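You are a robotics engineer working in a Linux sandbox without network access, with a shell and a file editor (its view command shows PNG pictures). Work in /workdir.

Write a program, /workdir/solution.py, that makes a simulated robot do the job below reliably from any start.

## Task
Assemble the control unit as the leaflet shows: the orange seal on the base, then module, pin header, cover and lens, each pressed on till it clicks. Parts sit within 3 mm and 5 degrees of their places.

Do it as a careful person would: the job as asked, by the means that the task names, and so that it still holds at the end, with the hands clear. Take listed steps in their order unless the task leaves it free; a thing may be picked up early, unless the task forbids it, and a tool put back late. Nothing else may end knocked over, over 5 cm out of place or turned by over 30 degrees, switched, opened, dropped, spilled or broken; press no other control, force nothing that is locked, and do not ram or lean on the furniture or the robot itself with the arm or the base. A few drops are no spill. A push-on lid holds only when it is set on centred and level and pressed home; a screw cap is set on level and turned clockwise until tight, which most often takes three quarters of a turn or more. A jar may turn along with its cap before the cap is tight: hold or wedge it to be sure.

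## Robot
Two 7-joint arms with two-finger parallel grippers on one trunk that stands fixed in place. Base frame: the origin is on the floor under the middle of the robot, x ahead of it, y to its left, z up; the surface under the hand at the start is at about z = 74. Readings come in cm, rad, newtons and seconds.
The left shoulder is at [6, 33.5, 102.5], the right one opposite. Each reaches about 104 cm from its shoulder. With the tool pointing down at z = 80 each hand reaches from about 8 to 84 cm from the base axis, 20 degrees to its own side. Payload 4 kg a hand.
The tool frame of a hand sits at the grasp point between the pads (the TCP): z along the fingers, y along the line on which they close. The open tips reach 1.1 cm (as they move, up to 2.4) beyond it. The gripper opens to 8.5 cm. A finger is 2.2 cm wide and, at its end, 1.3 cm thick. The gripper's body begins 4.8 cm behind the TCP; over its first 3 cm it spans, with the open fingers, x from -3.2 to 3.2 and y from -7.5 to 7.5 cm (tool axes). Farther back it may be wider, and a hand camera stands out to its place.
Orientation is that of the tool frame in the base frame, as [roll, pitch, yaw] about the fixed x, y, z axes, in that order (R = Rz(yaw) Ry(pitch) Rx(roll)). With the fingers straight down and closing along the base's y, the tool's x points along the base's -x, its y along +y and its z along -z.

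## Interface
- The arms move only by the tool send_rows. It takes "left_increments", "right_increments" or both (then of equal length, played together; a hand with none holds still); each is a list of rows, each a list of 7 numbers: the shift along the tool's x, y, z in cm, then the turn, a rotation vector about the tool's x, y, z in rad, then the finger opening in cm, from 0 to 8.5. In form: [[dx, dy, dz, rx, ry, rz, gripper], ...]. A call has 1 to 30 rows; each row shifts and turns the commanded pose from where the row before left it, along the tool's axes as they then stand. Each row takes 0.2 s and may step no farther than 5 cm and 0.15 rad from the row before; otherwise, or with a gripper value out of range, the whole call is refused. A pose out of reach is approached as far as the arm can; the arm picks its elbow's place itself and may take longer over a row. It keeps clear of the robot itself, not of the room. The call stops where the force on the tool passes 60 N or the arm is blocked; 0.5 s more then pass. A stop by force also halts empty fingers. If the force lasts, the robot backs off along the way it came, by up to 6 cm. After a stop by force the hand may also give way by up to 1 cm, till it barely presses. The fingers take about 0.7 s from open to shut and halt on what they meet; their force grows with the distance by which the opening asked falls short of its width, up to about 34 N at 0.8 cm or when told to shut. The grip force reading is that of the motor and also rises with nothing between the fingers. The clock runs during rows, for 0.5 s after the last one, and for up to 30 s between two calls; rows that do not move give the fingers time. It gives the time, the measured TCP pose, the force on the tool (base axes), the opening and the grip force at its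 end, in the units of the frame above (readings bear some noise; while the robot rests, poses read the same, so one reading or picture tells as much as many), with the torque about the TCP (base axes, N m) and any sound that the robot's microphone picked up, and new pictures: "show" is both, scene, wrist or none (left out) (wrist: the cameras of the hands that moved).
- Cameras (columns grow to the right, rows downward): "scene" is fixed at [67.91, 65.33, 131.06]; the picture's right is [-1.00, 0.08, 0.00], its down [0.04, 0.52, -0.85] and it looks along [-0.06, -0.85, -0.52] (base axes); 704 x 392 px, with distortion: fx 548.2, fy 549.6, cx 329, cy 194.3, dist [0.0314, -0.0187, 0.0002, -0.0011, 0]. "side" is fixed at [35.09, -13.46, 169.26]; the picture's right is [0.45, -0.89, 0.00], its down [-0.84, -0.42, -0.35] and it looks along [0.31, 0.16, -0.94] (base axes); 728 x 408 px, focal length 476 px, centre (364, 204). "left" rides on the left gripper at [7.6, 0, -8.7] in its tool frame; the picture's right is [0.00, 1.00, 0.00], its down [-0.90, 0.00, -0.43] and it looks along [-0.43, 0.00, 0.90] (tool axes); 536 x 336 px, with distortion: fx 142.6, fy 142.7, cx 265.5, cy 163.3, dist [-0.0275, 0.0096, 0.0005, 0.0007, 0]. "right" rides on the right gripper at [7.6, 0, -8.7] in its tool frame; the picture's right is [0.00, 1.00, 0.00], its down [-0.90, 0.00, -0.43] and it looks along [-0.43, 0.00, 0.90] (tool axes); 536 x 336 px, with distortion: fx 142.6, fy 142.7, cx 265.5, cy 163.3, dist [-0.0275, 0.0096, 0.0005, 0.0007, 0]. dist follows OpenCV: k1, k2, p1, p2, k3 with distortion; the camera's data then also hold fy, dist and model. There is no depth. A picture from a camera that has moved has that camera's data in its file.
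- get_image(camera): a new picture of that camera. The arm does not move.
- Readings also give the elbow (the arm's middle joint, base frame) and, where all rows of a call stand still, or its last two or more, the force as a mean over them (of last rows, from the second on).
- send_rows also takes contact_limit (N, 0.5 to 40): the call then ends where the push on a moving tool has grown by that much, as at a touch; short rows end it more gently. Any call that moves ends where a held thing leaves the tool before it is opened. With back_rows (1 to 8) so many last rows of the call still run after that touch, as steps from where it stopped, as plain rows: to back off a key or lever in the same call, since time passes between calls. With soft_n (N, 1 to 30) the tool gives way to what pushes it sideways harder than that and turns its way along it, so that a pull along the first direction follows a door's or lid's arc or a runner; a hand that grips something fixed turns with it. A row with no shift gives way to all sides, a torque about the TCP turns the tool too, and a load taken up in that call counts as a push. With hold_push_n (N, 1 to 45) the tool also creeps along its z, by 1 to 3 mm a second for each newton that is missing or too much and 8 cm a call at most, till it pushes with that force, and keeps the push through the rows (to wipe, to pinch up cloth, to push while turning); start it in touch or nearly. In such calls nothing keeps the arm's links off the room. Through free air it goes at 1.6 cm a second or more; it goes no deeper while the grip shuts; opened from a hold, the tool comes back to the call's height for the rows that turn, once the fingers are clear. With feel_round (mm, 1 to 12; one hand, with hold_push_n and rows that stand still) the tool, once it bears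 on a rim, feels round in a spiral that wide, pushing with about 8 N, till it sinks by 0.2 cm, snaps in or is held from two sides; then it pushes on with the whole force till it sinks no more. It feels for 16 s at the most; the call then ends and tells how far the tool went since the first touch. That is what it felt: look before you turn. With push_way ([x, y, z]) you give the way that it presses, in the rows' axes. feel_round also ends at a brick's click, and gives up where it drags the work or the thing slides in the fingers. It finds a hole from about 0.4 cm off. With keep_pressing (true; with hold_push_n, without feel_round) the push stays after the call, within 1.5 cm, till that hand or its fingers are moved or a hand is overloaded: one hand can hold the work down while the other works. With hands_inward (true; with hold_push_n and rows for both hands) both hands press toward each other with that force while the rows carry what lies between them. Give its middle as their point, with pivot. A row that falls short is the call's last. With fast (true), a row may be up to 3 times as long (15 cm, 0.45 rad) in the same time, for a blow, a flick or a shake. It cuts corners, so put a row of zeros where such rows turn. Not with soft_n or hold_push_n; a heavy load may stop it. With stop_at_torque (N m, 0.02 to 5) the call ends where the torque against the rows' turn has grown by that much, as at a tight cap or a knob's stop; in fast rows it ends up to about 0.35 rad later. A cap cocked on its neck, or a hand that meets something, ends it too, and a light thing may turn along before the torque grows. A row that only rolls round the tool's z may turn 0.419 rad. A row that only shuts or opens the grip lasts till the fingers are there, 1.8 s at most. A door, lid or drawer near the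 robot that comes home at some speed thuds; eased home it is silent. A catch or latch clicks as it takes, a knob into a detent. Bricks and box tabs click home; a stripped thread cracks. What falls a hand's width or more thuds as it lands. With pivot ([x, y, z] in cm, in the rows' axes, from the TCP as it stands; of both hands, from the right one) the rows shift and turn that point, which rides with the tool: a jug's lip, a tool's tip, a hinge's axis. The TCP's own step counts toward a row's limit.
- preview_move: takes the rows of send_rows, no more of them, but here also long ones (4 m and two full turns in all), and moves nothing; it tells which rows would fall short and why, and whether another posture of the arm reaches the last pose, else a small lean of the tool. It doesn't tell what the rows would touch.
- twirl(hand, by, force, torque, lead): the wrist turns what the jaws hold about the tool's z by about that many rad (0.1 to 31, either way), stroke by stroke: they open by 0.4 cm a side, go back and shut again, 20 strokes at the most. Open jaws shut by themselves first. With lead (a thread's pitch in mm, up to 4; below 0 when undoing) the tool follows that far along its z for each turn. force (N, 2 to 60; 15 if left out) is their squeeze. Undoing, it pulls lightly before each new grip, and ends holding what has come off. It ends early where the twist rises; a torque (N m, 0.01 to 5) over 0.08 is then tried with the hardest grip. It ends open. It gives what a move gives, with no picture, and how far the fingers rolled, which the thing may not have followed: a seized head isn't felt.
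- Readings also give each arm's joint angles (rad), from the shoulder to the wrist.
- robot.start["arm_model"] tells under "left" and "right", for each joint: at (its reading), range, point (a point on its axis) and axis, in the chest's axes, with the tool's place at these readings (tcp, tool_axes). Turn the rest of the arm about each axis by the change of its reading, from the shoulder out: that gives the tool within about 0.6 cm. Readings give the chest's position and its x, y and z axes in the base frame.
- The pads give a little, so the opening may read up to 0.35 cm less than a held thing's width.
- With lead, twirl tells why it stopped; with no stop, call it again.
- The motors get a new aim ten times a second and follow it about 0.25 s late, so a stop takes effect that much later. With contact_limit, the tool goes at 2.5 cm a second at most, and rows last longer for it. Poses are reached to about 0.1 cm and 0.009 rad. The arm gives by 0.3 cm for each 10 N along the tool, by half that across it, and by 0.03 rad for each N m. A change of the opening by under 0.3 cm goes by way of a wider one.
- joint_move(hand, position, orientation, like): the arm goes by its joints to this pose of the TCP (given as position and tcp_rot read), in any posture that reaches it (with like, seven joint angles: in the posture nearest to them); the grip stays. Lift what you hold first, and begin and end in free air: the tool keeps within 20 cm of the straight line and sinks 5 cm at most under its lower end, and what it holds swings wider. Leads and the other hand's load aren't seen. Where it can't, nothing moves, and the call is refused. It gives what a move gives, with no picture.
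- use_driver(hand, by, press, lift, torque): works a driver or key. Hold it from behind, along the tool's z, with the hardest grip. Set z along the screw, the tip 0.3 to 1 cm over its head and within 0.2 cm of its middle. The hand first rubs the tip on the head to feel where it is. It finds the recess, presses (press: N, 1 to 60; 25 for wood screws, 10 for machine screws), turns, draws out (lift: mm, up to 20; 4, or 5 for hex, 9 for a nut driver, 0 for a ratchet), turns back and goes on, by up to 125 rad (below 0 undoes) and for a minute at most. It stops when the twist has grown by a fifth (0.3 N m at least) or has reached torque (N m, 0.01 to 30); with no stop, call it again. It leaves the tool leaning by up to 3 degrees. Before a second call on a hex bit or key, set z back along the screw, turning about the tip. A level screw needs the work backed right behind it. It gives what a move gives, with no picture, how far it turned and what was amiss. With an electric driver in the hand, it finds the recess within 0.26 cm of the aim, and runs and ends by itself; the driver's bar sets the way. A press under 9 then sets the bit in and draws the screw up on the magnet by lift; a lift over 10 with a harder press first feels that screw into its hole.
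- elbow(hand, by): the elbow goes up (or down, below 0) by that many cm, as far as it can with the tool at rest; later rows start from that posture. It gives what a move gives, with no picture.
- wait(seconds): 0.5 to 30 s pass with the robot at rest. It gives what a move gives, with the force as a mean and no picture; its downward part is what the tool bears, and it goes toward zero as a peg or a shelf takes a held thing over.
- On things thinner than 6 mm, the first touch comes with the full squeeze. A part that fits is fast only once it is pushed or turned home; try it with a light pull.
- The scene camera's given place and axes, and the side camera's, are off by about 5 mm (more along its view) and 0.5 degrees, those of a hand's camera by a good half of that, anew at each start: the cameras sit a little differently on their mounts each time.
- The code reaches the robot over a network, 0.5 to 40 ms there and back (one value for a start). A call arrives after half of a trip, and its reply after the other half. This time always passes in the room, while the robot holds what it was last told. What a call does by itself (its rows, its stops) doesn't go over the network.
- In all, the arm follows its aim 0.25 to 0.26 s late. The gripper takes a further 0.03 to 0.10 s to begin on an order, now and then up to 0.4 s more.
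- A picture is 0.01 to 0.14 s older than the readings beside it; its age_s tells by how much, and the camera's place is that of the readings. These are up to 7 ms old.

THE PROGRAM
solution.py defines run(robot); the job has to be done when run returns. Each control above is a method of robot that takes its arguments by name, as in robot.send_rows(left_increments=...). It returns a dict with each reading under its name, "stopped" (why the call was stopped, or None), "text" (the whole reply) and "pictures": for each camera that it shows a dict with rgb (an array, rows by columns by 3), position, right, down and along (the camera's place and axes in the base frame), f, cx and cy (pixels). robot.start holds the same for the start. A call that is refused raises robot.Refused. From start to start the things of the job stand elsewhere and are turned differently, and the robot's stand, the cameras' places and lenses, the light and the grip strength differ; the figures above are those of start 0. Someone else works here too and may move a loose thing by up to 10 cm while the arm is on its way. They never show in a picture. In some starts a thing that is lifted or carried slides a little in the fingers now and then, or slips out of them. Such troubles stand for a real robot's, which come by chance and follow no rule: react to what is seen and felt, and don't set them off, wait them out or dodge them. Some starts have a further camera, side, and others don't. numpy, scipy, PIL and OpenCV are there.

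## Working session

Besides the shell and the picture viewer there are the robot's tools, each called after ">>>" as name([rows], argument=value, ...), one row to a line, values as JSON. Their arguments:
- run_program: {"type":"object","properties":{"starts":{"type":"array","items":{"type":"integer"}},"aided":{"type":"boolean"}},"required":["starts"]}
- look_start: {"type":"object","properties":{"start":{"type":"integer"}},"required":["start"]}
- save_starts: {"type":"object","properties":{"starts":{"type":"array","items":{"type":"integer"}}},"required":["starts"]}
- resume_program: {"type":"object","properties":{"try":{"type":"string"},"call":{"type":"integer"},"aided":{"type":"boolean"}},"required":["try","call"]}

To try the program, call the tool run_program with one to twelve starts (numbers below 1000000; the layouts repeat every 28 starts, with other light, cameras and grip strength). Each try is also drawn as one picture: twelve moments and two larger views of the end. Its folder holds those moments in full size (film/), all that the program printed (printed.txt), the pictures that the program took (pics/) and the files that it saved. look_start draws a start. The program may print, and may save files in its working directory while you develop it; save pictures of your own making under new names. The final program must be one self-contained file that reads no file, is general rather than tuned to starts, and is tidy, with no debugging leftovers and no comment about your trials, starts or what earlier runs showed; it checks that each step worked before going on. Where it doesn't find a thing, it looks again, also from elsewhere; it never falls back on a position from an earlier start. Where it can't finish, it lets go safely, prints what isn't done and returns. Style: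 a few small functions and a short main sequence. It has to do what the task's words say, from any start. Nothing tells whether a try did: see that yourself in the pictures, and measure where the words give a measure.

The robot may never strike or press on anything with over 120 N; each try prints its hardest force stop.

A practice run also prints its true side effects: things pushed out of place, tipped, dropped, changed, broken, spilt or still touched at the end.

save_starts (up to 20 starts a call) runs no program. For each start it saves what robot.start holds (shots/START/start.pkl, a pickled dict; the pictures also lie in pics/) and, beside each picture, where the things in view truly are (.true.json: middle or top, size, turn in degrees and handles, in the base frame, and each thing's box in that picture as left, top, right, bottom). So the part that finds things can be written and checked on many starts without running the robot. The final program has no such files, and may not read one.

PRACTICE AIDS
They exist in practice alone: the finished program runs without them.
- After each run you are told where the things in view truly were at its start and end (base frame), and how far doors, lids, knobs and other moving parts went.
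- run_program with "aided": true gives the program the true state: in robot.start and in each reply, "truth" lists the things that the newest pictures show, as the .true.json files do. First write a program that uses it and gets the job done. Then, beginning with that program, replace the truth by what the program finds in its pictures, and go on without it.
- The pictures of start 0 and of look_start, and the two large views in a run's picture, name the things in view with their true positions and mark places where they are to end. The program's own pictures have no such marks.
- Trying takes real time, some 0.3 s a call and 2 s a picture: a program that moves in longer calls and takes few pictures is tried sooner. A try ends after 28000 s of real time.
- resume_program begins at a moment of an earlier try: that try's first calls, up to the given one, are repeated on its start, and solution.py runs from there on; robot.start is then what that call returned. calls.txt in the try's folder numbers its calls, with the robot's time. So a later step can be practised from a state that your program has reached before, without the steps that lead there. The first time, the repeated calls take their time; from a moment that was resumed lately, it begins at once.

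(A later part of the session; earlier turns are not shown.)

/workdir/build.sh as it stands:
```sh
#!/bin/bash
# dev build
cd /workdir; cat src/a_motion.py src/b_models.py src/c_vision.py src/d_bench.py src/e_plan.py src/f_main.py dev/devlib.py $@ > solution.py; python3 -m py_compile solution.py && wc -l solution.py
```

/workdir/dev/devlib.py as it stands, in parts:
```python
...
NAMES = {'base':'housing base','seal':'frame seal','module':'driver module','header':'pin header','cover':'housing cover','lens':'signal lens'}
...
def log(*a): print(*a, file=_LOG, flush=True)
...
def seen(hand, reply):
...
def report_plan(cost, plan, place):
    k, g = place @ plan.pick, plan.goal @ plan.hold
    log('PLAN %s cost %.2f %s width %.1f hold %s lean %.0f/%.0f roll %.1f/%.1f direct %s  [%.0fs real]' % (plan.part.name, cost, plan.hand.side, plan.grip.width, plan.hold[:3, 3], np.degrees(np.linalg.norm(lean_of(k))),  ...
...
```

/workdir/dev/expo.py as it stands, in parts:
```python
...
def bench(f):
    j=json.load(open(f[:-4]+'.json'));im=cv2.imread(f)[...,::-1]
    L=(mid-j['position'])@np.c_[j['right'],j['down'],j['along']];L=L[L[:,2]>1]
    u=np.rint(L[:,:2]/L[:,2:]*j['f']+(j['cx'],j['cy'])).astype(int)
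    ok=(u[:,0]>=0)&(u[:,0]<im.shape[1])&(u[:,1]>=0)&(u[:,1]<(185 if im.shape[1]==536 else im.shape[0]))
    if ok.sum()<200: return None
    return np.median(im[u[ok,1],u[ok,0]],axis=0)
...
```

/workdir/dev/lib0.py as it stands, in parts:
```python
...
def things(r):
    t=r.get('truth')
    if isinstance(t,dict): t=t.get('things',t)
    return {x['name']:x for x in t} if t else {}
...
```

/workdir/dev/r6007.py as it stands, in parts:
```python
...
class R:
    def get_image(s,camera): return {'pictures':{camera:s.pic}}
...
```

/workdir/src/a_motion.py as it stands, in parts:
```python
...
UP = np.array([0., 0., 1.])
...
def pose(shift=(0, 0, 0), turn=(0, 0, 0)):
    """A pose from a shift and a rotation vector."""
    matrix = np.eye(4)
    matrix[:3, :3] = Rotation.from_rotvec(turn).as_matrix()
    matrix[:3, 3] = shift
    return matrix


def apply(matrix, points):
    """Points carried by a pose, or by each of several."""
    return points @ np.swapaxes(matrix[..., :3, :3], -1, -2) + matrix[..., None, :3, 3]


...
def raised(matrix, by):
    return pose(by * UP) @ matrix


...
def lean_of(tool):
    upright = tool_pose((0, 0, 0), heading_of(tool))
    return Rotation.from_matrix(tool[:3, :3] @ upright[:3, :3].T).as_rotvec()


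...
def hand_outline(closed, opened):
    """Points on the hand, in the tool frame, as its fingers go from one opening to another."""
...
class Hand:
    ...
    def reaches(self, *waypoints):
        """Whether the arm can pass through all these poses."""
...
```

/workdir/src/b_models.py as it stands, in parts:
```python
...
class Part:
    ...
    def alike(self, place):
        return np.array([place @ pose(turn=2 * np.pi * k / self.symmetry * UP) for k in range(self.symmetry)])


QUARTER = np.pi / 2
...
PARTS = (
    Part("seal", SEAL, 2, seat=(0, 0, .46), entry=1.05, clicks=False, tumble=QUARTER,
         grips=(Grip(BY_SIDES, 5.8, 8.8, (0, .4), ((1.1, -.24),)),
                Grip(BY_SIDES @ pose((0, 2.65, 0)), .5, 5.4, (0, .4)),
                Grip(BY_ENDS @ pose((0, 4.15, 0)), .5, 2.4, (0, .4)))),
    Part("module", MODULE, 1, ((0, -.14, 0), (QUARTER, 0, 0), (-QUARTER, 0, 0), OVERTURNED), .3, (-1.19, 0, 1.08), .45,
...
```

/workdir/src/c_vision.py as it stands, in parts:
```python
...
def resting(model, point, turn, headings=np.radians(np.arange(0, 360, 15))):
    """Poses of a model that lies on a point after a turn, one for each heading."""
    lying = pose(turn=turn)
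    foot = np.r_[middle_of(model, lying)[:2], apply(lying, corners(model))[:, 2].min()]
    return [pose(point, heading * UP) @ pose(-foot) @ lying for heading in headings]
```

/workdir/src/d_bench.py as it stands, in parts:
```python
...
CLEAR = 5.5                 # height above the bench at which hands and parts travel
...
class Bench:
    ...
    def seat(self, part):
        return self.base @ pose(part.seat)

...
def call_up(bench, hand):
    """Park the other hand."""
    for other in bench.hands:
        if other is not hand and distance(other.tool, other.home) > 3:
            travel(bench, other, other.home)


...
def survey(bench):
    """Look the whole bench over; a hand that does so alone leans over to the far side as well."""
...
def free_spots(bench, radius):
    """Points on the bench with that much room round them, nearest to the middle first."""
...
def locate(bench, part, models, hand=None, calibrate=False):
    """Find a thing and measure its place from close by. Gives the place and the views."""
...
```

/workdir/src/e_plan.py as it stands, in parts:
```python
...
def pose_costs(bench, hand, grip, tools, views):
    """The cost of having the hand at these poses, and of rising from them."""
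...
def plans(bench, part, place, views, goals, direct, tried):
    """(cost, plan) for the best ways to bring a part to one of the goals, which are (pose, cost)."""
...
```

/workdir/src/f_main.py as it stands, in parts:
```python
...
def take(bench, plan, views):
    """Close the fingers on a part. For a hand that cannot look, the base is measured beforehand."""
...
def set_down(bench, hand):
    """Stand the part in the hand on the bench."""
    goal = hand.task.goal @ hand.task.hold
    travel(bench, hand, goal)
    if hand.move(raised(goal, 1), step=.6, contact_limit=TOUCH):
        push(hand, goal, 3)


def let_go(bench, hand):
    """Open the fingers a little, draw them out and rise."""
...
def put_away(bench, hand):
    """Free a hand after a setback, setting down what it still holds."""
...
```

```bash
cd /workdir && for f in dev/x*.py; do echo "== $f"; head -12 $f | cut -c1-170; done; grep -l "missed the lens" runs/*/printed.txt | while read f; do echo $f $(grep -c "missed the lens" $f); done
```

```text
== dev/x1.py
@wrapped
def run(robot):
    bench = Bench(robot); start(bench, robot)
    for hand in bench.hands: hand.move(hand.home)
    survey(bench); feel_height(bench)
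    for hand in bench.hands: locate_unit(bench, hand, calibrate=True)
    part = PARTS[0]; rng = np.random.default_rng(int(abs(robot.start['left_position'][0]) * 100))
    hand = None
    for i in range(14):
      try:
        if hand is None or not hand.task:
            place, views = locate(bench, part, [part.model])
== dev/x10.py

def run(robot):
    bench = Bench(robot)
    for hand in bench.hands:
        q = lambda: np.array(hand.reply[hand.side + '_joint angles'])
        if q()[1] > 0: continue
        def jm(tool, like):
            try:
                hand.read(robot.joint_move(hand=hand.side, position=tool[:3, 3].tolist(), like=list(like), orientation=Rotation.from_matrix(tool[:3, :3]).as_euler("xyz").
                print('ok', tool[:3, 3], q(), hand.reply['time_s'], hand.reply['text'].split('\n')[0][:200])
            except robot.Refused as e: print('refused', tool[:3, 3], q(), str(e)[:400])
        print(q())
== dev/x2.py

def _again(robot):
    bench = Bench(robot); start(bench, robot)
    for hand in bench.hands:
        hand.grip = WIDE
        travel(bench, hand, hand.home)
    survey(bench); feel_height(bench)
    bench.fitted = list(PARTS)
    for hand in bench.hands:
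        locate_unit(bench, hand, calibrate=True)
    for part in (PARTS[4], PARTS[2]):
        press(bench, part); print(part.name, bench.clicks)
== dev/x3.py

# scenario: pops and drops brought about on purpose
import os
_START = int(os.getcwd().split('start')[-1]); _RNG = np.random.default_rng(_START); _DONE = set()
_insert = insert
def insert(bench, hand):
    part = hand.task.part
    if _START in POPS:
        before = hand.clicks
        _insert(bench, hand)
        if part.name not in _DONE and hand.clicks > before:
            _DONE.add(part.name); at = hand.tool.copy()
== dev/x4.py

# scenario: parts turned over before the work begins
import os
_START = int(os.getcwd().split('start')[-1]); ATTEMPTS = 14
def spoil(bench, part, turns, mirrored=False):
    global holds
    place, views = locate(bench, part, [part.model]); survey(bench)
    point = free_spots(bench, np.abs(corners(part.model)[:, :2]).max() + 3.5)[0]
    goals = [(p, 0) for turn in turns for p in resting(part.model, point, turn, np.arange(12) * np.pi / 6)]
    real = holds
    if mirrored: holds = lambda grip: (grip.overturn @ real(grip)[0], real(grip)[1])
    options = plans(bench, part, place, views, goals, False, []); holds = real
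== dev/x5.py

# scenario: drops brought about on purpose, and a cover turned over
import os
_START = int(os.getcwd().split('start')[-1]); _RNG = np.random.default_rng(_START); _DONE = set(); ATTEMPTS = 17
OVER = {16, 17, 18}; PLAIN = {21, 22, 23}
_insert = insert
def insert(bench, hand):
    part = hand.task.part
    if part.name not in _DONE and _START not in PLAIN and (part.name == 'lens' if _START in OVER else _RNG.random() < (.8 if part.clicks else .4)):
        _DONE.add(part.name)
        things_ = [p for n, p in bench.points.items() if n not in [q.name for q in (*bench.fitted, part)]] + [t['centre'] for n, t in _TRUTH.items() if n != NAMES[part.na
        things_ = [p for p in things_ if bench.beyond[cells(np.array(p))] < -9 and p[1] * hand.sign > -12] or [free_spots(bench, 4)[0]]
== dev/x6.py

# scenario: lens data
import os
_START = int(os.getcwd().split('start')[-1]); _RNG = np.random.default_rng(_START)
def assemble(bench):
    part = PARTS[4]
    for cycle in range(6):
        try:
            place, views = locate(bench, part, [part.model]); hand = views[0].hand; point = middle_of(part.model, place)
            more = look_round(bench, hand, point, 0, 12) + look_round(bench, hand, point, 0, 19)
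            report(bench, 'data', part, place, np.zeros(1), views + more)
            if cycle == 5: break
== dev/x7.py

# scenario: lens or header put upside down or against the unit
import os
_START = int(os.getcwd().split('start')[-1]); _RNG = np.random.default_rng(_START); _DONE = set(); ATTEMPTS = 14
OVER = {11, 14, 15, 4}; LENSWALL = {8, 10, 12, 25, 27}
def relay(bench, part, goals, only=None):
    place, views = locate(bench, part, [part.model]); survey(bench)
    grips = part.grips
    if only is not None: part.grips = (grips[only],)
    options = plans(bench, part, place, views, [(g, 0) for g in goals()], False, []); part.grips = grips
    for cost, plan in sorted(options, key=lambda option: option[0]):
        pick, put = place @ plan.pick, plan.goal @ plan.hold
== dev/x8.py

# scenario: press the seated seal hard at four places
_bring = bring
def bring(bench, part, tried):
    if part.name == 'module':
        for x, y, turn in ((0, 2.65, 0), (0, -2.65, 0)):
            top = apply(bench.base, np.array([[x, y + np.sign(y) * 1.0, .86]]))[0]
            hand = bench.nearest(top); h = np.arctan2(bench.base[1, 0], bench.base[0, 0])
            tool = min((tool_pose(top + fingertip(0) * UP, h + k) for k in (0, np.pi)), key=lambda t: hand.strain(t[None])[0])
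            call_up(bench, hand); travel(bench, hand, raised(tool, 3)); hand.set_grip(0)
            hand.move(raised(tool, 1), step=.6, contact_limit=TOUCH); hand.settle(raised(tool, 1))
            for z in np.arange(.6, -1.2, -.15):
== dev/x9.py

# scenario: drops brought about on purpose
import os
_START = int(os.getcwd().split('start')[-1]); _RNG = np.random.default_rng(_START); _DONE = set()
_insert = insert
def insert(bench, hand):
    part = hand.task.part
    if part.name not in _DONE and _RNG.random() < .7:
        things_ = [p for n, p in bench.points.items() if n not in [q.name for q in (*bench.fitted, part)]] + [t['centre'] for n, t in _TRUTH.items() if n != NAMES[part.na
        things_ = [p for p in things_ if bench.beyond[cells(np.array(p))] < -9 and p[1] * hand.sign > -12] or [free_spots(bench, 4)[0]]
        point = np.array(things_[_RNG.integers(len(things_))]) + np.r_[_RNG.uniform(-4, 4, 2), 0]
        goal = hand.tool.copy(); goal[:3, 3] = point
== dev/x_bright.py

# ---- dev only: both cameras just under the washed-out level
_run = run
def run(robot):
    gain = {}
    for side in ('left', 'right'):
        h = Hand(robot, side); hand_view(h, robot.start['pictures'][side]); gain[side] = 232 / np.max(COLOURS[BENCH] / h.balance)
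    class R:
        def __getattr__(s, n): return getattr(robot, n)
        def get_image(s, camera):
            r = robot.get_image(camera=camera)
            r['pictures'][camera]['rgb'] = np.uint8(np.clip(r['pictures'][camera]['rgb'] * gain[camera], 0, 255))
== dev/x_wash.py

# ---- dev only: wash out one camera
_run = run
def run(robot):
    k = int(round(robot.start['left_position'][0] * 100)) % 2
    side = ('left', 'right')[k]
    class R:
        def __getattr__(s, n): return getattr(robot, n)
        def get_image(s, camera):
            r = robot.get_image(camera=camera)
            if camera == side:
                r['pictures'][side]['rgb'] = np.uint8(np.clip(r['pictures'][side]['rgb'] * 2.3, 0, 255))
runs/021_start15/printed.txt 1
runs/023_start10/printed.txt 1
runs/023_start11/printed.txt 3
runs/023_start14/printed.txt 10
runs/023_start8/printed.txt 2
runs/024_start11/printed.txt 3
runs/032_start2100/printed.txt 1
runs/046_start3023/printed.txt 1
runs/048_start6007/printed.txt 8
```

```bash
cd /workdir && grep -h -A0 "PLAN lens" runs/0[2-4]*/log.txt 2>/dev/null | awk '{print}' | sed 's/  */ /g' | grep -v "lean [0-9]\{1,2\}/[0-9]\{1,2\} .*xx" | awk '{for(i=1;i<=NF;i++) if($i=="lean") l=$(i+1); for(i=1;i<=NF;i++) if($i=="direct") d=$(i+1); split(l,a,"/"); if (a[1]+a[2]>55) print}' | cut -c1-150 | head -60; cat runs/04[568]*/printed.txt | sort | uniq -c | sort -rn
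```

```text
PLAN lens cost 3.83 left width 1.3 hold [-1.43 0. 3.24] lean 25/65 roll 2.2/2.1 direct False [430s real]
--
PLAN lens cost 1.87 right width 1.3 hold [1.88 0. 2.26] lean 20/70 roll -0.4/-1.8 direct True [1540s real]
--
PLAN lens cost 4.04 right width 1.3 hold [2.08 0. 2.26] lean 18/70 roll -2.1/-1.3 direct True [1685s real]
--
PLAN lens cost 3.61 right width 1.3 hold [1.94 0. 2.51] lean 25/62 roll 1.1/1.4 direct True [1803s real]
--
PLAN lens cost 4.33 right width 1.3 hold [1.43 0. 3.24] lean 65/25 roll 1.3/1.6 direct True [1901s real]
--
PLAN lens cost 3.97 right width 1.3 hold [1.94 0. 2.51] lean 26/62 roll 1.1/1.4 direct True [2002s real]
--
PLAN lens cost 4.27 right width 1.3 hold [2.08 0. 2.26] lean 20/70 roll -2.0/-1.3 direct True [2113s real]
--
PLAN lens cost 4.83 right width 1.3 hold [1.43 0. 3.24] lean 63/25 roll 1.4/1.6 direct True [2210s real]
--
PLAN lens cost 2.55 right width 1.3 hold [2.08 0. 2.26] lean 18/70 roll -1.6/-1.1 direct True [1520s real]
--
PLAN lens cost 2.55 right width 1.3 hold [1.88 0. 2.26] lean 17/70 roll 0.9/1.1 direct True [1511s real]
--
PLAN lens cost 2.55 right width 1.3 hold [2.08 0. 2.26] lean 20/70 roll -1.1/-1.1 direct True [167s real]
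--
PLAN lens cost 2.55 left width 1.3 hold [2.08 0. 2.26] lean 20/70 roll 0.6/-1.0 direct True [243s real]
--
PLAN lens cost 2.07 left width 1.3 hold [1.88 0. 2.26] lean 16/70 roll -0.3/-1.0 direct True [390s real]
--
PLAN lens cost 4.24 right width 1.3 hold [1.94 0. 2.51] lean 25/62 roll -0.4/1.1 direct True [241s real]
--
PLAN lens cost 3.74 right width 1.3 hold [1.94 0. 2.51] lean 25/62 roll -0.4/1.1 direct True [329s real]
--
PLAN lens cost 4.55 right width 1.3 hold [2.08 0. 2.26] lean 17/70 roll -0.4/1.2 direct True [473s real]
--
PLAN lens cost 1.68 left width 1.3 hold [1.88 0. 2.26] lean 14/70 roll 2.5/-0.3 direct True [185s real]
--
PLAN lens cost 2.86 right width 1.3 hold [2.08 0. 2.26] lean 16/70 roll -1.9/1.8 direct True [508s real]
--
PLAN lens cost 1.68 left width 1.3 hold [1.88 0. 2.26] lean 15/70 roll 2.3/-0.6 direct True [175s real]
--
PLAN lens cost 2.55 left width 1.3 hold [2.08 0. 2.26] lean 19/70 roll -0.2/-0.6 direct True [246s real]
--
PLAN lens cost 3.03 left width 1.3 hold [2.08 0. 2.26] lean 17/70 roll 1.1/-0.6 direct True [422s real]
--
PLAN lens cost 2.91 left width 1.3 hold [2.08 0. 2.26] lean 17/70 roll -1.7/1.2 direct True [203s real]
--
PLAN lens cost 2.55 right width 1.3 hold [2.08 0. 2.26] lean 17/70 roll 1.3/1.8 direct True [274s real]
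--
PLAN lens cost 2.55 right width 1.3 hold [2.08 0. 2.26] lean 20/70 roll 1.8/1.8 direct True [336s real]
--
PLAN lens cost 2.55 right width 1.3 hold [2.08 0. 2.26] lean 20/70 roll -1.8/1.6 direct True [228s real]
--
PLAN lens cost 2.67 right width 1.3 hold [2.08 0. 2.26] lean 20/70 roll -1.5/2.1 direct True [166s real]
--
PLAN lens cost 2.76 right width 1.3 hold [2.08 0. 2.26] lean 18/70 roll -1.2/2.1 direct True [210s real]
--
PLAN lens cost 2.67 right width 1.3 hold [2.08 0. 2.26] lean 20/70 roll -1.0/2.1 direct True [268s real]
--
PLAN lens cost 2.67 right width 1.3 hold [2.08 0. 2.26] lean 20/70 roll 1.0/2.1 direct True [335s real]
--
PLAN lens cost 2.55 right width 1.3 hold [2.08 0. 2.26] lean 16/70 roll 1.0/1.1 direct True [222s real]
--
     36 The control unit is assembled.
     18 Trying again: the seal has slipped out of the fingers.
      9 Trying again: the module has slipped out of the fingers.
      9 Trying again: the fingers missed the lens.
      5 Trying again: the fingers missed the seal.
      4 Trying again: the header has slipped out of the fingers.
      2 Trying again: the lens has slipped out of the fingers.
      2 Trying again: the cover has slipped out of the fingers.
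      1 Trying again: the lens is no longer where it was.
      1 Trying again: the lens does not go home.
      1 Trying again: the lens could not be taken as it lay.
      1 Trying again: something is in the way to the lens.
```

```bash
cd /workdir && cat dev/x6.py; cat src/f_main.py | sed -n 1,75p; grep -n "DEV" src/*.py | cut -c1-170
```

```text
# scenario: lens data
import os
_START = int(os.getcwd().split('start')[-1]); _RNG = np.random.default_rng(_START)
def assemble(bench):
    part = PARTS[4]
    for cycle in range(6):
        try:
            place, views = locate(bench, part, [part.model]); hand = views[0].hand; point = middle_of(part.model, place)
            more = look_round(bench, hand, point, 0, 12) + look_round(bench, hand, point, 0, 19)
            report(bench, 'data', part, place, np.zeros(1), views + more)
            if cycle == 5: break
            t = _TRUTH[NAMES['lens']]
            plan = choose(bench, part, place, views, [])
            take(bench, plan, views); hand = plan.hand
            spots = free_spots(bench, 4); spots = spots[(spots[:, 1] * hand.sign > -8) & (bench.beyond[cells(spots)] < -12) & (spots[:, 0] > 44) & (np.abs(spots[:, 1]) < 30)]
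            goal = hand.tool.copy() if np.linalg.norm(lean_of(hand.tool)) < .3 else plan.goal @ plan.hold
            goal[:3, 3] = spots[_RNG.integers(len(spots))]
            travel(bench, hand, goal); log('SCENARIO drop', hand.tool[:3, 3])
            hand.set_grip(hand.opening + 1.5)
        except Setback as e:
            log('SETBACK', e)
        for hand in bench.hands: put_away(bench, hand)
        bench.points['lens'] = np.array(things(seen(hand, hand.robot.get_image(camera=hand.side))).get(NAMES['lens'], dict(centre=bench.points['lens']))['centre'])


# ---------------------------------------------------------------- assembling

BACK = pose((0, 0, -2.5))   # the last stretch of the way to a part runs along the fingers
FIRM = 9                    # newtons that press a part home
SQUEEZE = .55               # how much less than a part's width the fingers are asked for
ATTEMPTS = 32               # for all parts together
STUCK = 9                   # the caution from which a part is shoved elsewhere rather than tried again


def reach_down(hand, grasp, opening):
    """Bring the open fingers round a part; if they meet something, draw them back and give False."""
    hand.set_grip(opening)
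    for goal, step in ((grasp @ BACK, .6), (grasp @ pose((0, 0, -.6)), .3), (grasp, .15)):
        if not hand.move(goal, step=step, contact_limit=TOUCH) and distance(hand.tool, goal) > .2:
            hand.move(hand.tool @ BACK, step=.6)
            return False
        hand.settle(goal)
    return True


def look_again(bench, plan, views):
    """The place of a part, once the hand that is to take it has seen it from just above."""
    hand, part = plan.hand, plan.part
    if views[0].hand is not hand:
        views = look_round(bench, hand, middle_of(part.model, plan.place))
    views = [*views, look(bench, hand, plan.place @ plan.pick @ BACK)]
    place, shares = best_fit([Belief(part.model, plan.place, (.2, .2, .2, .03, .03, .05))], views)
    report(bench, 'hover', part, place, shares, views)  # DEV
    if shares[-1] < ENOUGH / 2:
        raise Setback(f"the {part.name} is no longer where it was")
    return lay(bench, part, place)


def take(bench, plan, views):
    """Close the fingers on a part. For a hand that cannot look, the base is measured beforehand."""
    hand, part = plan.hand, plan.part
    if hand in bench.viewers:
        grasp = look_again(bench, plan, views) @ plan.pick
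    else:
        grasp = plan.place @ plan.pick
        with suppress(Lost):
            locate_unit(bench)
        call_up(bench, hand)
        travel(bench, hand, grasp @ BACK)
    if not any(reach_down(hand, grasp, plan.grip.width + play) for play in (PLAY, PLAY / 2)):
        bench.caution += 2
        raise Setback(f"something is in the way to the {part.name}")
    hand.set_grip(plan.grip.width - SQUEEZE)
    log('  took %.2f' % hand.opening, between(grasp, hand.tool)[0], hand.force, hand.reply[hand.side + '_gripper_force'])  # DEV
    if abs(hand.opening - plan.grip.width) > .3:
        bench.caution += 1
        raise Setback(f"the fingers missed the {part.name}")
    plan.hold = plan.hold @ pose(between(grasp, hand.tool)[0] * (1, 0, 1))
    hand.task, plan.taken, bench.caution = plan, True, 1
    hand.move(raised(hand.tool, 1.5), step=.5)


def push(hand, goal, force):
    """Go down to a pose, and beyond, till there is a click or the push is that firm. Gives the height that is left."""
    hand.stay(2)
    idle, clicks = hand.force[2], hand.clicks
    for level in np.arange(hand.tool[2, 3] - goal[2, 3] - .29, -1, -.29):
        missing = force - (hand.force[2] - idle)
        if missing < 2 or hand.clicks != clicks:
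            break
        if not hand.move(raised(goal, level), step=.1, contact_limit=min(missing, force)):
            break
    log('  pushed', between(goal, hand.tool)[0], '%.1f' % (hand.force[2] - idle), hand.clicks, hand.reply['stopped'])  # DEV
    return hand.tool[2, 3] - goal[2, 3]


def circle_down(hand, goal):
    """Come down in a narrowing spiral, so that the seal slips over the collar of the base."""
src/a_motion.py:166:            note(self)  # DEV
src/a_motion.py:206:                log('  unwound', self.tool[:3, 3], self.reply[self.side + '_joint angles'])  # DEV
src/a_motion.py:214:        if "short" in reply["text"]: log('   preview', self.side, reply["text"][:300])  # DEV
src/b_models.py:129:MODELS = dict(base=BASE, seal=SEAL, module=MODULE, header=HEADER, cover=COVER, lens=LENS)  # DEV
src/c_vision.py:61:def hand_view(hand, picture=None):  # DEV signature
src/c_vision.py:63:    if picture is None:  # DEV
src/d_bench.py:102:    log('levels', levels, [hand.side for hand in bench.viewers])  # DEV
src/d_bench.py:140:    log('felt', hand.side, point, '%.3f' % height, hand.force, np.degrees(lean_of(hand.tool)))  # DEV
src/d_bench.py:235:        report(bench, 'locate', part, place, shares, views)  # DEV
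src/e_plan.py:144:            report_plan(cost, plan, place)  # DEV
src/f_main.py:30:    report(bench, 'hover', part, place, shares, views)  # DEV
src/f_main.py:51:    log('  took %.2f' % hand.opening, between(grasp, hand.tool)[0], hand.force, hand.reply[hand.side + '_gripper_force'])  # DEV
src/f_main.py:70:    log('  pushed', between(goal, hand.tool)[0], '%.1f' % (hand.force[2] - idle), hand.clicks, hand.reply['stopped'])  # DEV
src/f_main.py:94:        peek(bench, hand)  # DEV
src/f_main.py:144:    log('SHOVE', part.name, '%.1f' % cost, tool[:3, 3], way)  # DEV
src/f_main.py:164:    report(bench, 'sits', part, place, shares, bench.base_views, seat)  # DEV
src/f_main.py:223:            log('SETBACK', setback)  # DEV
src/f_main.py:237:    start(bench, robot)  # DEV
```

```bash
cd /workdir && mkdir -p old/w9 && cp src/*.py old/w9/ && cat > dev/x11.py <<'E'

# scenario: the lens on its side, taken with the direct grasp again and again
import os
_START = int(os.getcwd().split('start')[-1]); _RNG = np.random.default_rng(_START)
def _lens(hand):
    t = things(seen(hand, hand.robot.get_image(camera='scene') | {'pictures': {hand.side: {'rgb': np.zeros((2, 2, 3), np.uint8)}}})).get(NAMES['lens']) or _TRUTH[NAMES['lens']]
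    return np.array(t['centre']), t
_reach_down = reach_down
def reach_down(hand, grasp, opening):
    ok = _reach_down(hand, grasp, opening)
    seen(hand, hand.robot.get_image(camera=hand.side)); t = _TRUTH[NAMES['lens']]
    log('  AT', ok, 'lens in tool', apply(np.linalg.inv(hand.tool), np.array([t['centre']]))[0], 'planned', apply(np.linalg.inv(_PLAN[-1].pick), .85 * UP[None])[0], 'tips z %.2f' % apply(hand.tool, hand_outline(1.34, 2.4))[:, 2].min(), 'lens z', t['centre'][2], hand.force)
    return ok
_PLAN = []
def assemble(bench):
    part = PARTS[4]; survey(bench); bench.fitted = list(PARTS[:4])
    for cycle in range(9):
        try:
            place, views = locate(bench, part, [part.model])
            spots = free_spots(bench, 4)[:300]; point = spots[_RNG.integers(len(spots))]
            heads = np.arange(12) * np.pi / 6
            lying = resting(part.model, point, (0, QUARTER, 0), heads)
            if place[2, 2] > .8:
                options = plans(bench, part, place, views, [(g, 2 * _RNG.random()) for g in lying], False, [])
            else:
                options = plans(bench, part, place, views, [(s, 0) for s in part.alike(bench.seat(part))], True, [])
            for cost, plan in sorted(options, key=lambda option: option[0]):
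                pick = place @ plan.pick; call_up(bench, plan.hand)
                if plan.hand.reaches(raised(pick, CLEAR), pick): break
            else:
                log('no plan'); break
            report_plan(cost, plan, place); _PLAN.append(plan)
            take(bench, plan, views); hand = plan.hand
            seen(hand, hand.robot.get_image(camera=hand.side)); t = _TRUTH[NAMES['lens']]
            log('  HELD', apply(np.linalg.inv(hand.tool), np.array([t['centre']]))[0], 'tilt', t['tilt'], 'open %.2f' % hand.opening)
            if plan.direct:
                plan.goal = min(lying, key=lambda g: 3 * _RNG.random() + pose_costs(bench, hand, plan.grip, (g @ plan.hold)[None], bench.overview)[0] + 20 * np.linalg.norm(lean_of(g @ plan.hold)))
                plan.goal = min((g @ pose(turn=k * np.pi / 6 * UP) for g in lying for k in range(12)), key=lambda g: 3 * _RNG.random() + pose_costs(bench, hand, plan.grip, (raised(g, .2) @ plan.hold)[None], bench.overview)[0] + 20 * np.linalg.norm(lean_of(g @ plan.hold)))
            set_down(bench, hand); let_go(bench, hand)
        except Setback as e:
            log('SETBACK', e); bench.caution = 1
        for hand in bench.hands: put_away(bench, hand)
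    bench.fitted = []
E
./build.sh dev/x11.py
```

```text
1436 solution.py
```

>>> run_program(starts=[6007,1,2,3,4,5,6,8,9,10], aided=true)

```text
start 6007: the program ran to its end; ended at 643 s after 399 calls; force stops 0; side effects: none; picture: runs/049_start6007/film.png
truly, at the start (base frame, cm): housing base middle [57.3, -5.2, 74.7], turned 135.0 degrees; frame seal middle [48.6, 18.2, 74.2], turned -151.0 degrees; driver module middle [69.7, 19.8, 75.3], turned -13.0 degrees; pin header middle [60.2, 30.6, 75.8], turned -127.0 degrees; housing cover middle [60.5, 10.9, 75.5], turned -123.0 degrees; signal lens middle [57.3, -15.2, 74.8], turned 164.0 degrees; seal rest middle [56.5, 23.0, 74.5], turned -90.0 degrees; lens stand middle [69.5, -14.0, 74.6], turned -90.0 degrees; header stand middle [72.7, 19.3, 74.6], turned -95.0 degrees
truly, at the end (base frame, cm): housing base middle [57.3, -5.2, 74.7], turned 135.0 degrees; frame seal middle [48.6, 18.2, 74.2], turned -151.0 degrees; driver module middle [69.7, 19.8, 75.3], turned -13.0 degrees; pin header middle [60.2, 30.6, 75.8], turned -127.0 degrees; housing cover middle [60.5, 10.9, 75.5], turned -123.0 degrees; signal lens middle [67.3, -2.8, 74.6], turned 61.0 degrees; seal rest middle [56.5, 23.0, 74.5], turned -90.0 degrees; brass stem middle [68.5, -85.5, 77.3], turned -90.0 degrees
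Not fitted: seal, module, header, cover, lens.

start 1: the program ran to its end; ended at 720 s after 479 calls; force stops 0; side effects: none; picture: runs/049_start1/film.png
truly, at the start (base frame, cm): housing base middle [56.8, -9.0, 74.7], turned -112.0 degrees; frame seal middle [59.3, 22.5, 74.9], turned -87.0 degrees; driver module middle [63.3, 4.7, 74.8], turned -54.0 degrees; pin header middle [73.2, 2.5, 75.8], turned -35.0 degrees; housing cover middle [48.2, 7.1, 75.5], turned -139.0 degrees; signal lens middle [68.4, -5.3, 74.8], turned 40.0 degrees; seal rest middle [55.7, 24.7, 74.5], turned -96.0 degrees; header stand middle [68.5, 24.0, 74.6], turned -90.0 degrees; lens stand middle [69.5, -14.0, 74.6], turned -90.0 degrees
truly, at the end (base frame, cm): housing base middle [56.8, -9.0, 74.7], turned -112.0 degrees; frame seal middle [59.3, 22.5, 74.9], turned -87.0 degrees; driver module middle [63.3, 4.7, 74.8], turned -54.0 degrees; pin header middle [73.2, 2.5, 75.8], turned -35.0 degrees; housing cover middle [48.2, 7.1, 75.5], turned -139.0 degrees; signal lens middle [54.8, 2.2, 74.6], turned -156.0 degrees; seal rest middle [55.7, 24.7, 74.5], turned -96.0 degrees; brass stem middle [68.5, -85.5, 77.3], turned -90.0 degrees; header stand middle [68.5, 24.0, 74.6], turned -90.0 degrees
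Not fitted: seal, module, header, cover, lens.

start 2: the program ran to its end; ended at 742 s after 498 calls; force stops 0; side effects: none; picture: runs/049_start2/film.png
truly, at the start (base frame, cm): housing base middle [48.8, 6.2, 74.7], turned 42.0 degrees; frame seal middle [67.8, 26.2, 74.5], turned 86.0 degrees; driver module middle [65.3, 16.2, 75.0], turned -89.0 degrees; pin header middle [53.9, -9.1, 75.8], turned -119.0 degrees; housing cover middle [67.6, -30.9, 75.5], turned 52.0 degrees; signal lens middle [66.3, -12.0, 74.8], turned -106.0 degrees; seal rest middle [51.5, 18.0, 74.5], turned -90.0 degrees; header stand middle [62.1, 24.3, 74.6], turned -81.0 degrees; lens stand middle [64.5, -19.0, 74.6], turned -90.0 degrees
truly, at the end (base frame, cm): housing base middle [48.8, 6.2, 74.7], turned 42.0 degrees; frame seal middle [67.8, 26.2, 74.5], turned 86.0 degrees; driver module middle [65.3, 16.2, 75.0], turned -89.0 degrees; pin header middle [53.9, -9.1, 75.8], turned -119.0 degrees; housing cover middle [67.6, -30.9, 75.5], turned 52.0 degrees; signal lens middle [54.3, -1.7, 74.6], turned -91.0 degrees; header stand middle [62.1, 24.3, 74.6], turned -81.0 degrees; seal rest middle [51.5, 18.0, 74.5], turned -90.0 degrees; brass stem middle [63.5, -90.5, 77.3], turned -90.0 degrees
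Not fitted: seal, module, header, cover, lens.

start 3: the program ran to its end; ended at 772 s after 500 calls; force stops 0; side effects: none; picture: runs/049_start3/film.png
truly, at the start (base frame, cm): housing base middle [45.8, -23.9, 74.7], turned 1.0 degrees; frame seal middle [49.8, 25.7, 74.2], turned 60.0 degrees; driver module middle [49.0, 2.2, 74.8], turned -27.0 degrees; pin header middle [50.4, -4.5, 75.8], turned -6.0 degrees; housing cover middle [57.8, -11.3, 75.5], turned 158.0 degrees; signal lens middle [69.7, -25.7, 74.8], turned 97.0 degrees; seal rest middle [51.5, 13.0, 74.5], turned -90.0 degrees; header stand middle [63.5, 14.0, 74.6], turned -90.0 degrees; lens stand middle [64.5, -24.0, 74.6], turned -90.0 degrees; control unit leaflet middle [89.2, 0.0, 87.3], turned -88.0 degrees
truly, at the end (base frame, cm): housing base middle [45.8, -23.9, 74.7], turned 1.0 degrees; frame seal middle [49.8, 25.7, 74.2], turned 60.0 degrees; driver module middle [49.0, 2.2, 74.8], turned -27.0 degrees; pin header middle [50.4, -4.5, 75.8], turned -6.0 degrees; housing cover middle [57.8, -11.3, 75.5], turned 158.0 degrees; signal lens middle [55.8, -2.4, 74.6], turned -60.0 degrees; lens stand middle [64.5, -24.0, 74.6], turned -90.0 degrees
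Not fitted: seal, module, header, cover, lens.

start 4: the program ran to its end; ended at 787 s after 515 calls; force stops 0; side effects: none; picture: runs/049_start4/film.png
truly, at the start (base frame, cm): housing base middle [71.0, -6.4, 74.7], turned -118.0 degrees; frame seal middle [57.7, 26.0, 74.2], turned -121.0 degrees; driver module middle [72.2, 5.0, 75.3], turned -10.0 degrees; pin header middle [58.2, -1.5, 75.8], turned 111.0 degrees; housing cover middle [54.5, -28.5, 75.5], turned -47.0 degrees; signal lens middle [57.8, -17.1, 74.8], turned -1.0 degrees; seal rest middle [56.5, 8.0, 74.5], turned -90.0 degrees; lens stand middle [69.5, -29.0, 74.6], turned -90.0 degrees; header stand middle [68.5, 9.0, 74.6], turned -90.0 degrees
truly, at the end (base frame, cm): housing base middle [71.0, -6.4, 74.7], turned -118.0 degrees; frame seal middle [57.7, 26.0, 74.2], turned -121.0 degrees; driver module middle [79.1, 1.1, 74.8], turned 6.0 degrees; pin header middle [57.5, 0.5, 74.7], turned 106.0 degrees; housing cover middle [54.5, -28.5, 75.5], turned -47.0 degrees; signal lens middle [51.6, -0.4, 74.6], turned -121.0 degrees; lens stand middle [69.5, -29.0, 74.6], turned -90.0 degrees
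Not fitted: seal, module, header, cover, lens.

start 5: the program ran to its end; ended at 792 s after 515 calls; force stops 0; side effects: none; picture: runs/049_start5/film.png
truly, at the start (base frame, cm): housing base middle [49.5, -6.7, 74.7], turned -93.0 degrees; frame seal middle [65.2, 20.4, 74.9], turned 131.0 degrees; driver module middle [64.3, -0.2, 74.8], turned 85.0 degrees; pin header middle [73.3, -5.3, 75.8], turned 83.0 degrees; housing cover middle [55.4, -29.9, 75.5], turned -94.0 degrees; signal lens middle [59.7, -1.7, 74.8], turned 159.0 degrees; seal rest middle [56.5, 18.0, 74.5], turned -90.0 degrees; lens stand middle [69.5, -19.0, 74.6], turned -90.0 degrees; header stand middle [71.0, 16.5, 74.6], turned -81.0 degrees
truly, at the end (base frame, cm): housing base middle [49.5, -6.7, 74.7], turned -93.0 degrees; frame seal middle [65.2, 20.4, 74.9], turned 131.0 degrees; driver module middle [64.3, -0.2, 74.8], turned 85.0 degrees; pin header middle [73.3, -5.3, 75.8], turned 83.0 degrees; housing cover middle [55.4, -29.9, 75.5], turned -94.0 degrees; signal lens middle [58.1, 5.2, 74.6], turned 148.0 degrees; seal rest middle [56.5, 18.0, 74.5], turned -90.0 degrees
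Not fitted: seal, module, header, cover, lens.

start 6: the program ran to its end; ended at 664 s after 439 calls; force stops 0; side effects: none; picture: runs/049_start6/film.png
truly, at the start (base frame, cm): housing base middle [57.9, -5.2, 74.7], turned 177.0 degrees; frame seal middle [58.7, 23.6, 74.2], turned 163.0 degrees; driver module middle [49.3, 11.3, 74.8], turned 91.0 degrees; pin header middle [67.7, -13.2, 75.8], turned -87.0 degrees; housing cover middle [75.3, -4.2, 75.5], turned -133.0 degrees; signal lens middle [54.0, -16.3, 74.8], turned -62.0 degrees; seal rest middle [56.5, 13.0, 74.5], turned -90.0 degrees; header stand middle [68.5, 14.0, 74.6], turned -90.0 degrees; lens stand middle [69.5, -24.0, 74.6], turned -90.0 degrees
truly, at the end (base frame, cm): housing base middle [57.9, -5.2, 74.7], turned 177.0 degrees; frame seal middle [58.7, 23.6, 74.2], turned 163.0 degrees; driver module middle [49.3, 11.3, 74.8], turned 91.0 degrees; pin header middle [67.7, -13.2, 75.8], turned -87.0 degrees; housing cover middle [75.3, -4.2, 75.5], turned -133.0 degrees; signal lens middle [64.1, 3.4, 74.7], turned 8.0 degrees
Not fitted: seal, module, header, cover, lens.

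start 8: the program ran to its end; ended at 779 s after 499 calls; force stops 0; side effects: none; picture: runs/049_start8/film.png
truly, at the start (base frame, cm): housing base middle [58.6, -24.5, 74.7], turned 10.0 degrees; frame seal middle [60.3, 13.6, 75.1], turned -36.0 degrees; driver module middle [61.3, 28.8, 74.8], turned -139.0 degrees; pin header middle [60.9, -7.8, 75.8], turned -112.0 degrees; housing cover middle [67.5, -5.4, 75.5], turned -99.0 degrees; signal lens middle [74.2, -3.9, 74.8], turned 152.0 degrees; seal rest middle [56.6, 14.5, 74.5], turned -92.0 degrees; header stand middle [73.5, 14.0, 74.6], turned -90.0 degrees; lens stand middle [74.5, -24.0, 74.6], turned -90.0 degrees
truly, at the end (base frame, cm): housing base middle [58.6, -24.5, 74.7], turned 10.0 degrees; frame seal middle [60.3, 13.6, 75.1], turned -36.0 degrees; driver module middle [61.3, 28.8, 74.8], turned -139.0 degrees; pin header middle [60.9, -7.8, 75.8], turned -112.0 degrees; housing cover middle [67.5, -5.4, 75.5], turned -99.0 degrees; signal lens middle [61.2, 0.7, 74.6], turned 150.0 degrees
Not fitted: seal, module, header, cover, lens.

start 9: the program ran to its end; ended at 628 s after 382 calls; force stops 0; side effects: none; picture: runs/049_start9/film.png
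truly, at the start (base frame, cm): housing base middle [52.9, 10.5, 74.7], turned -59.0 degrees; frame seal middle [53.1, 24.8, 74.2], turned -81.0 degrees; driver module middle [64.6, 7.3, 74.8], turned 107.0 degrees; pin header middle [73.0, 40.8, 75.8], turned 112.0 degrees; housing cover middle [77.9, 1.8, 75.5], turned 17.0 degrees; signal lens middle [56.7, -3.8, 74.8], turned -3.0 degrees; seal rest middle [61.5, 28.0, 74.5], turned -90.0 degrees; header stand middle [73.5, 29.0, 74.6], turned -90.0 degrees; lens stand middle [74.5, -9.0, 74.6], turned -90.0 degrees
truly, at the end (base frame, cm): housing base middle [52.9, 10.5, 74.7], turned -59.0 degrees; frame seal middle [53.1, 24.8, 74.2], turned -81.0 degrees; driver module middle [64.6, 7.3, 74.8], turned 107.0 degrees; pin header middle [73.0, 40.8, 75.8], turned 112.0 degrees; housing cover middle [77.9, 1.8, 75.5], turned 17.0 degrees; signal lens middle [52.7, 0.3, 74.9], turned -139.0 degrees; seal rest middle [61.5, 28.0, 74.5], turned -90.0 degrees; brass stem middle [73.5, -80.5, 77.3], turned -90.0 degrees; header stand middle [73.5, 29.0, 74.6], turned -90.0 degrees
Not fitted: seal, module, header, cover, lens.

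start 10: the program ran to its end; ended at 792 s after 513 calls; force stops 0; side effects: none; picture: runs/049_start10/film.png
truly, at the start (base frame, cm): housing base middle [66.5, -1.0, 74.7], turned 166.0 degrees; frame seal middle [53.0, -8.9, 74.2], turned -48.0 degrees; driver module middle [61.7, 28.5, 74.8], turned -174.0 degrees; pin header middle [58.9, 21.3, 75.8], turned 171.0 degrees; housing cover middle [55.8, -24.2, 75.5], turned 168.0 degrees; signal lens middle [61.8, -35.7, 74.8], turned 137.0 degrees; lens stand middle [69.5, -24.0, 74.6], turned -90.0 degrees; seal rest middle [56.5, 13.0, 74.5], turned -90.0 degrees; header stand middle [68.5, 14.0, 74.6], turned -90.0 degrees
truly, at the end (base frame, cm): housing base middle [66.5, -1.0, 74.7], turned 166.0 degrees; frame seal middle [53.0, -8.9, 74.2], turned -48.0 degrees; driver module middle [61.7, 28.5, 74.8], turned -174.0 degrees; pin header middle [58.9, 21.3, 75.8], turned 171.0 degrees; housing cover middle [55.8, -24.2, 75.5], turned 168.0 degrees; signal lens middle [64.7, -9.0, 74.6], turned 118.0 degrees
Not fitted: seal, module, header, cover, lens.
```

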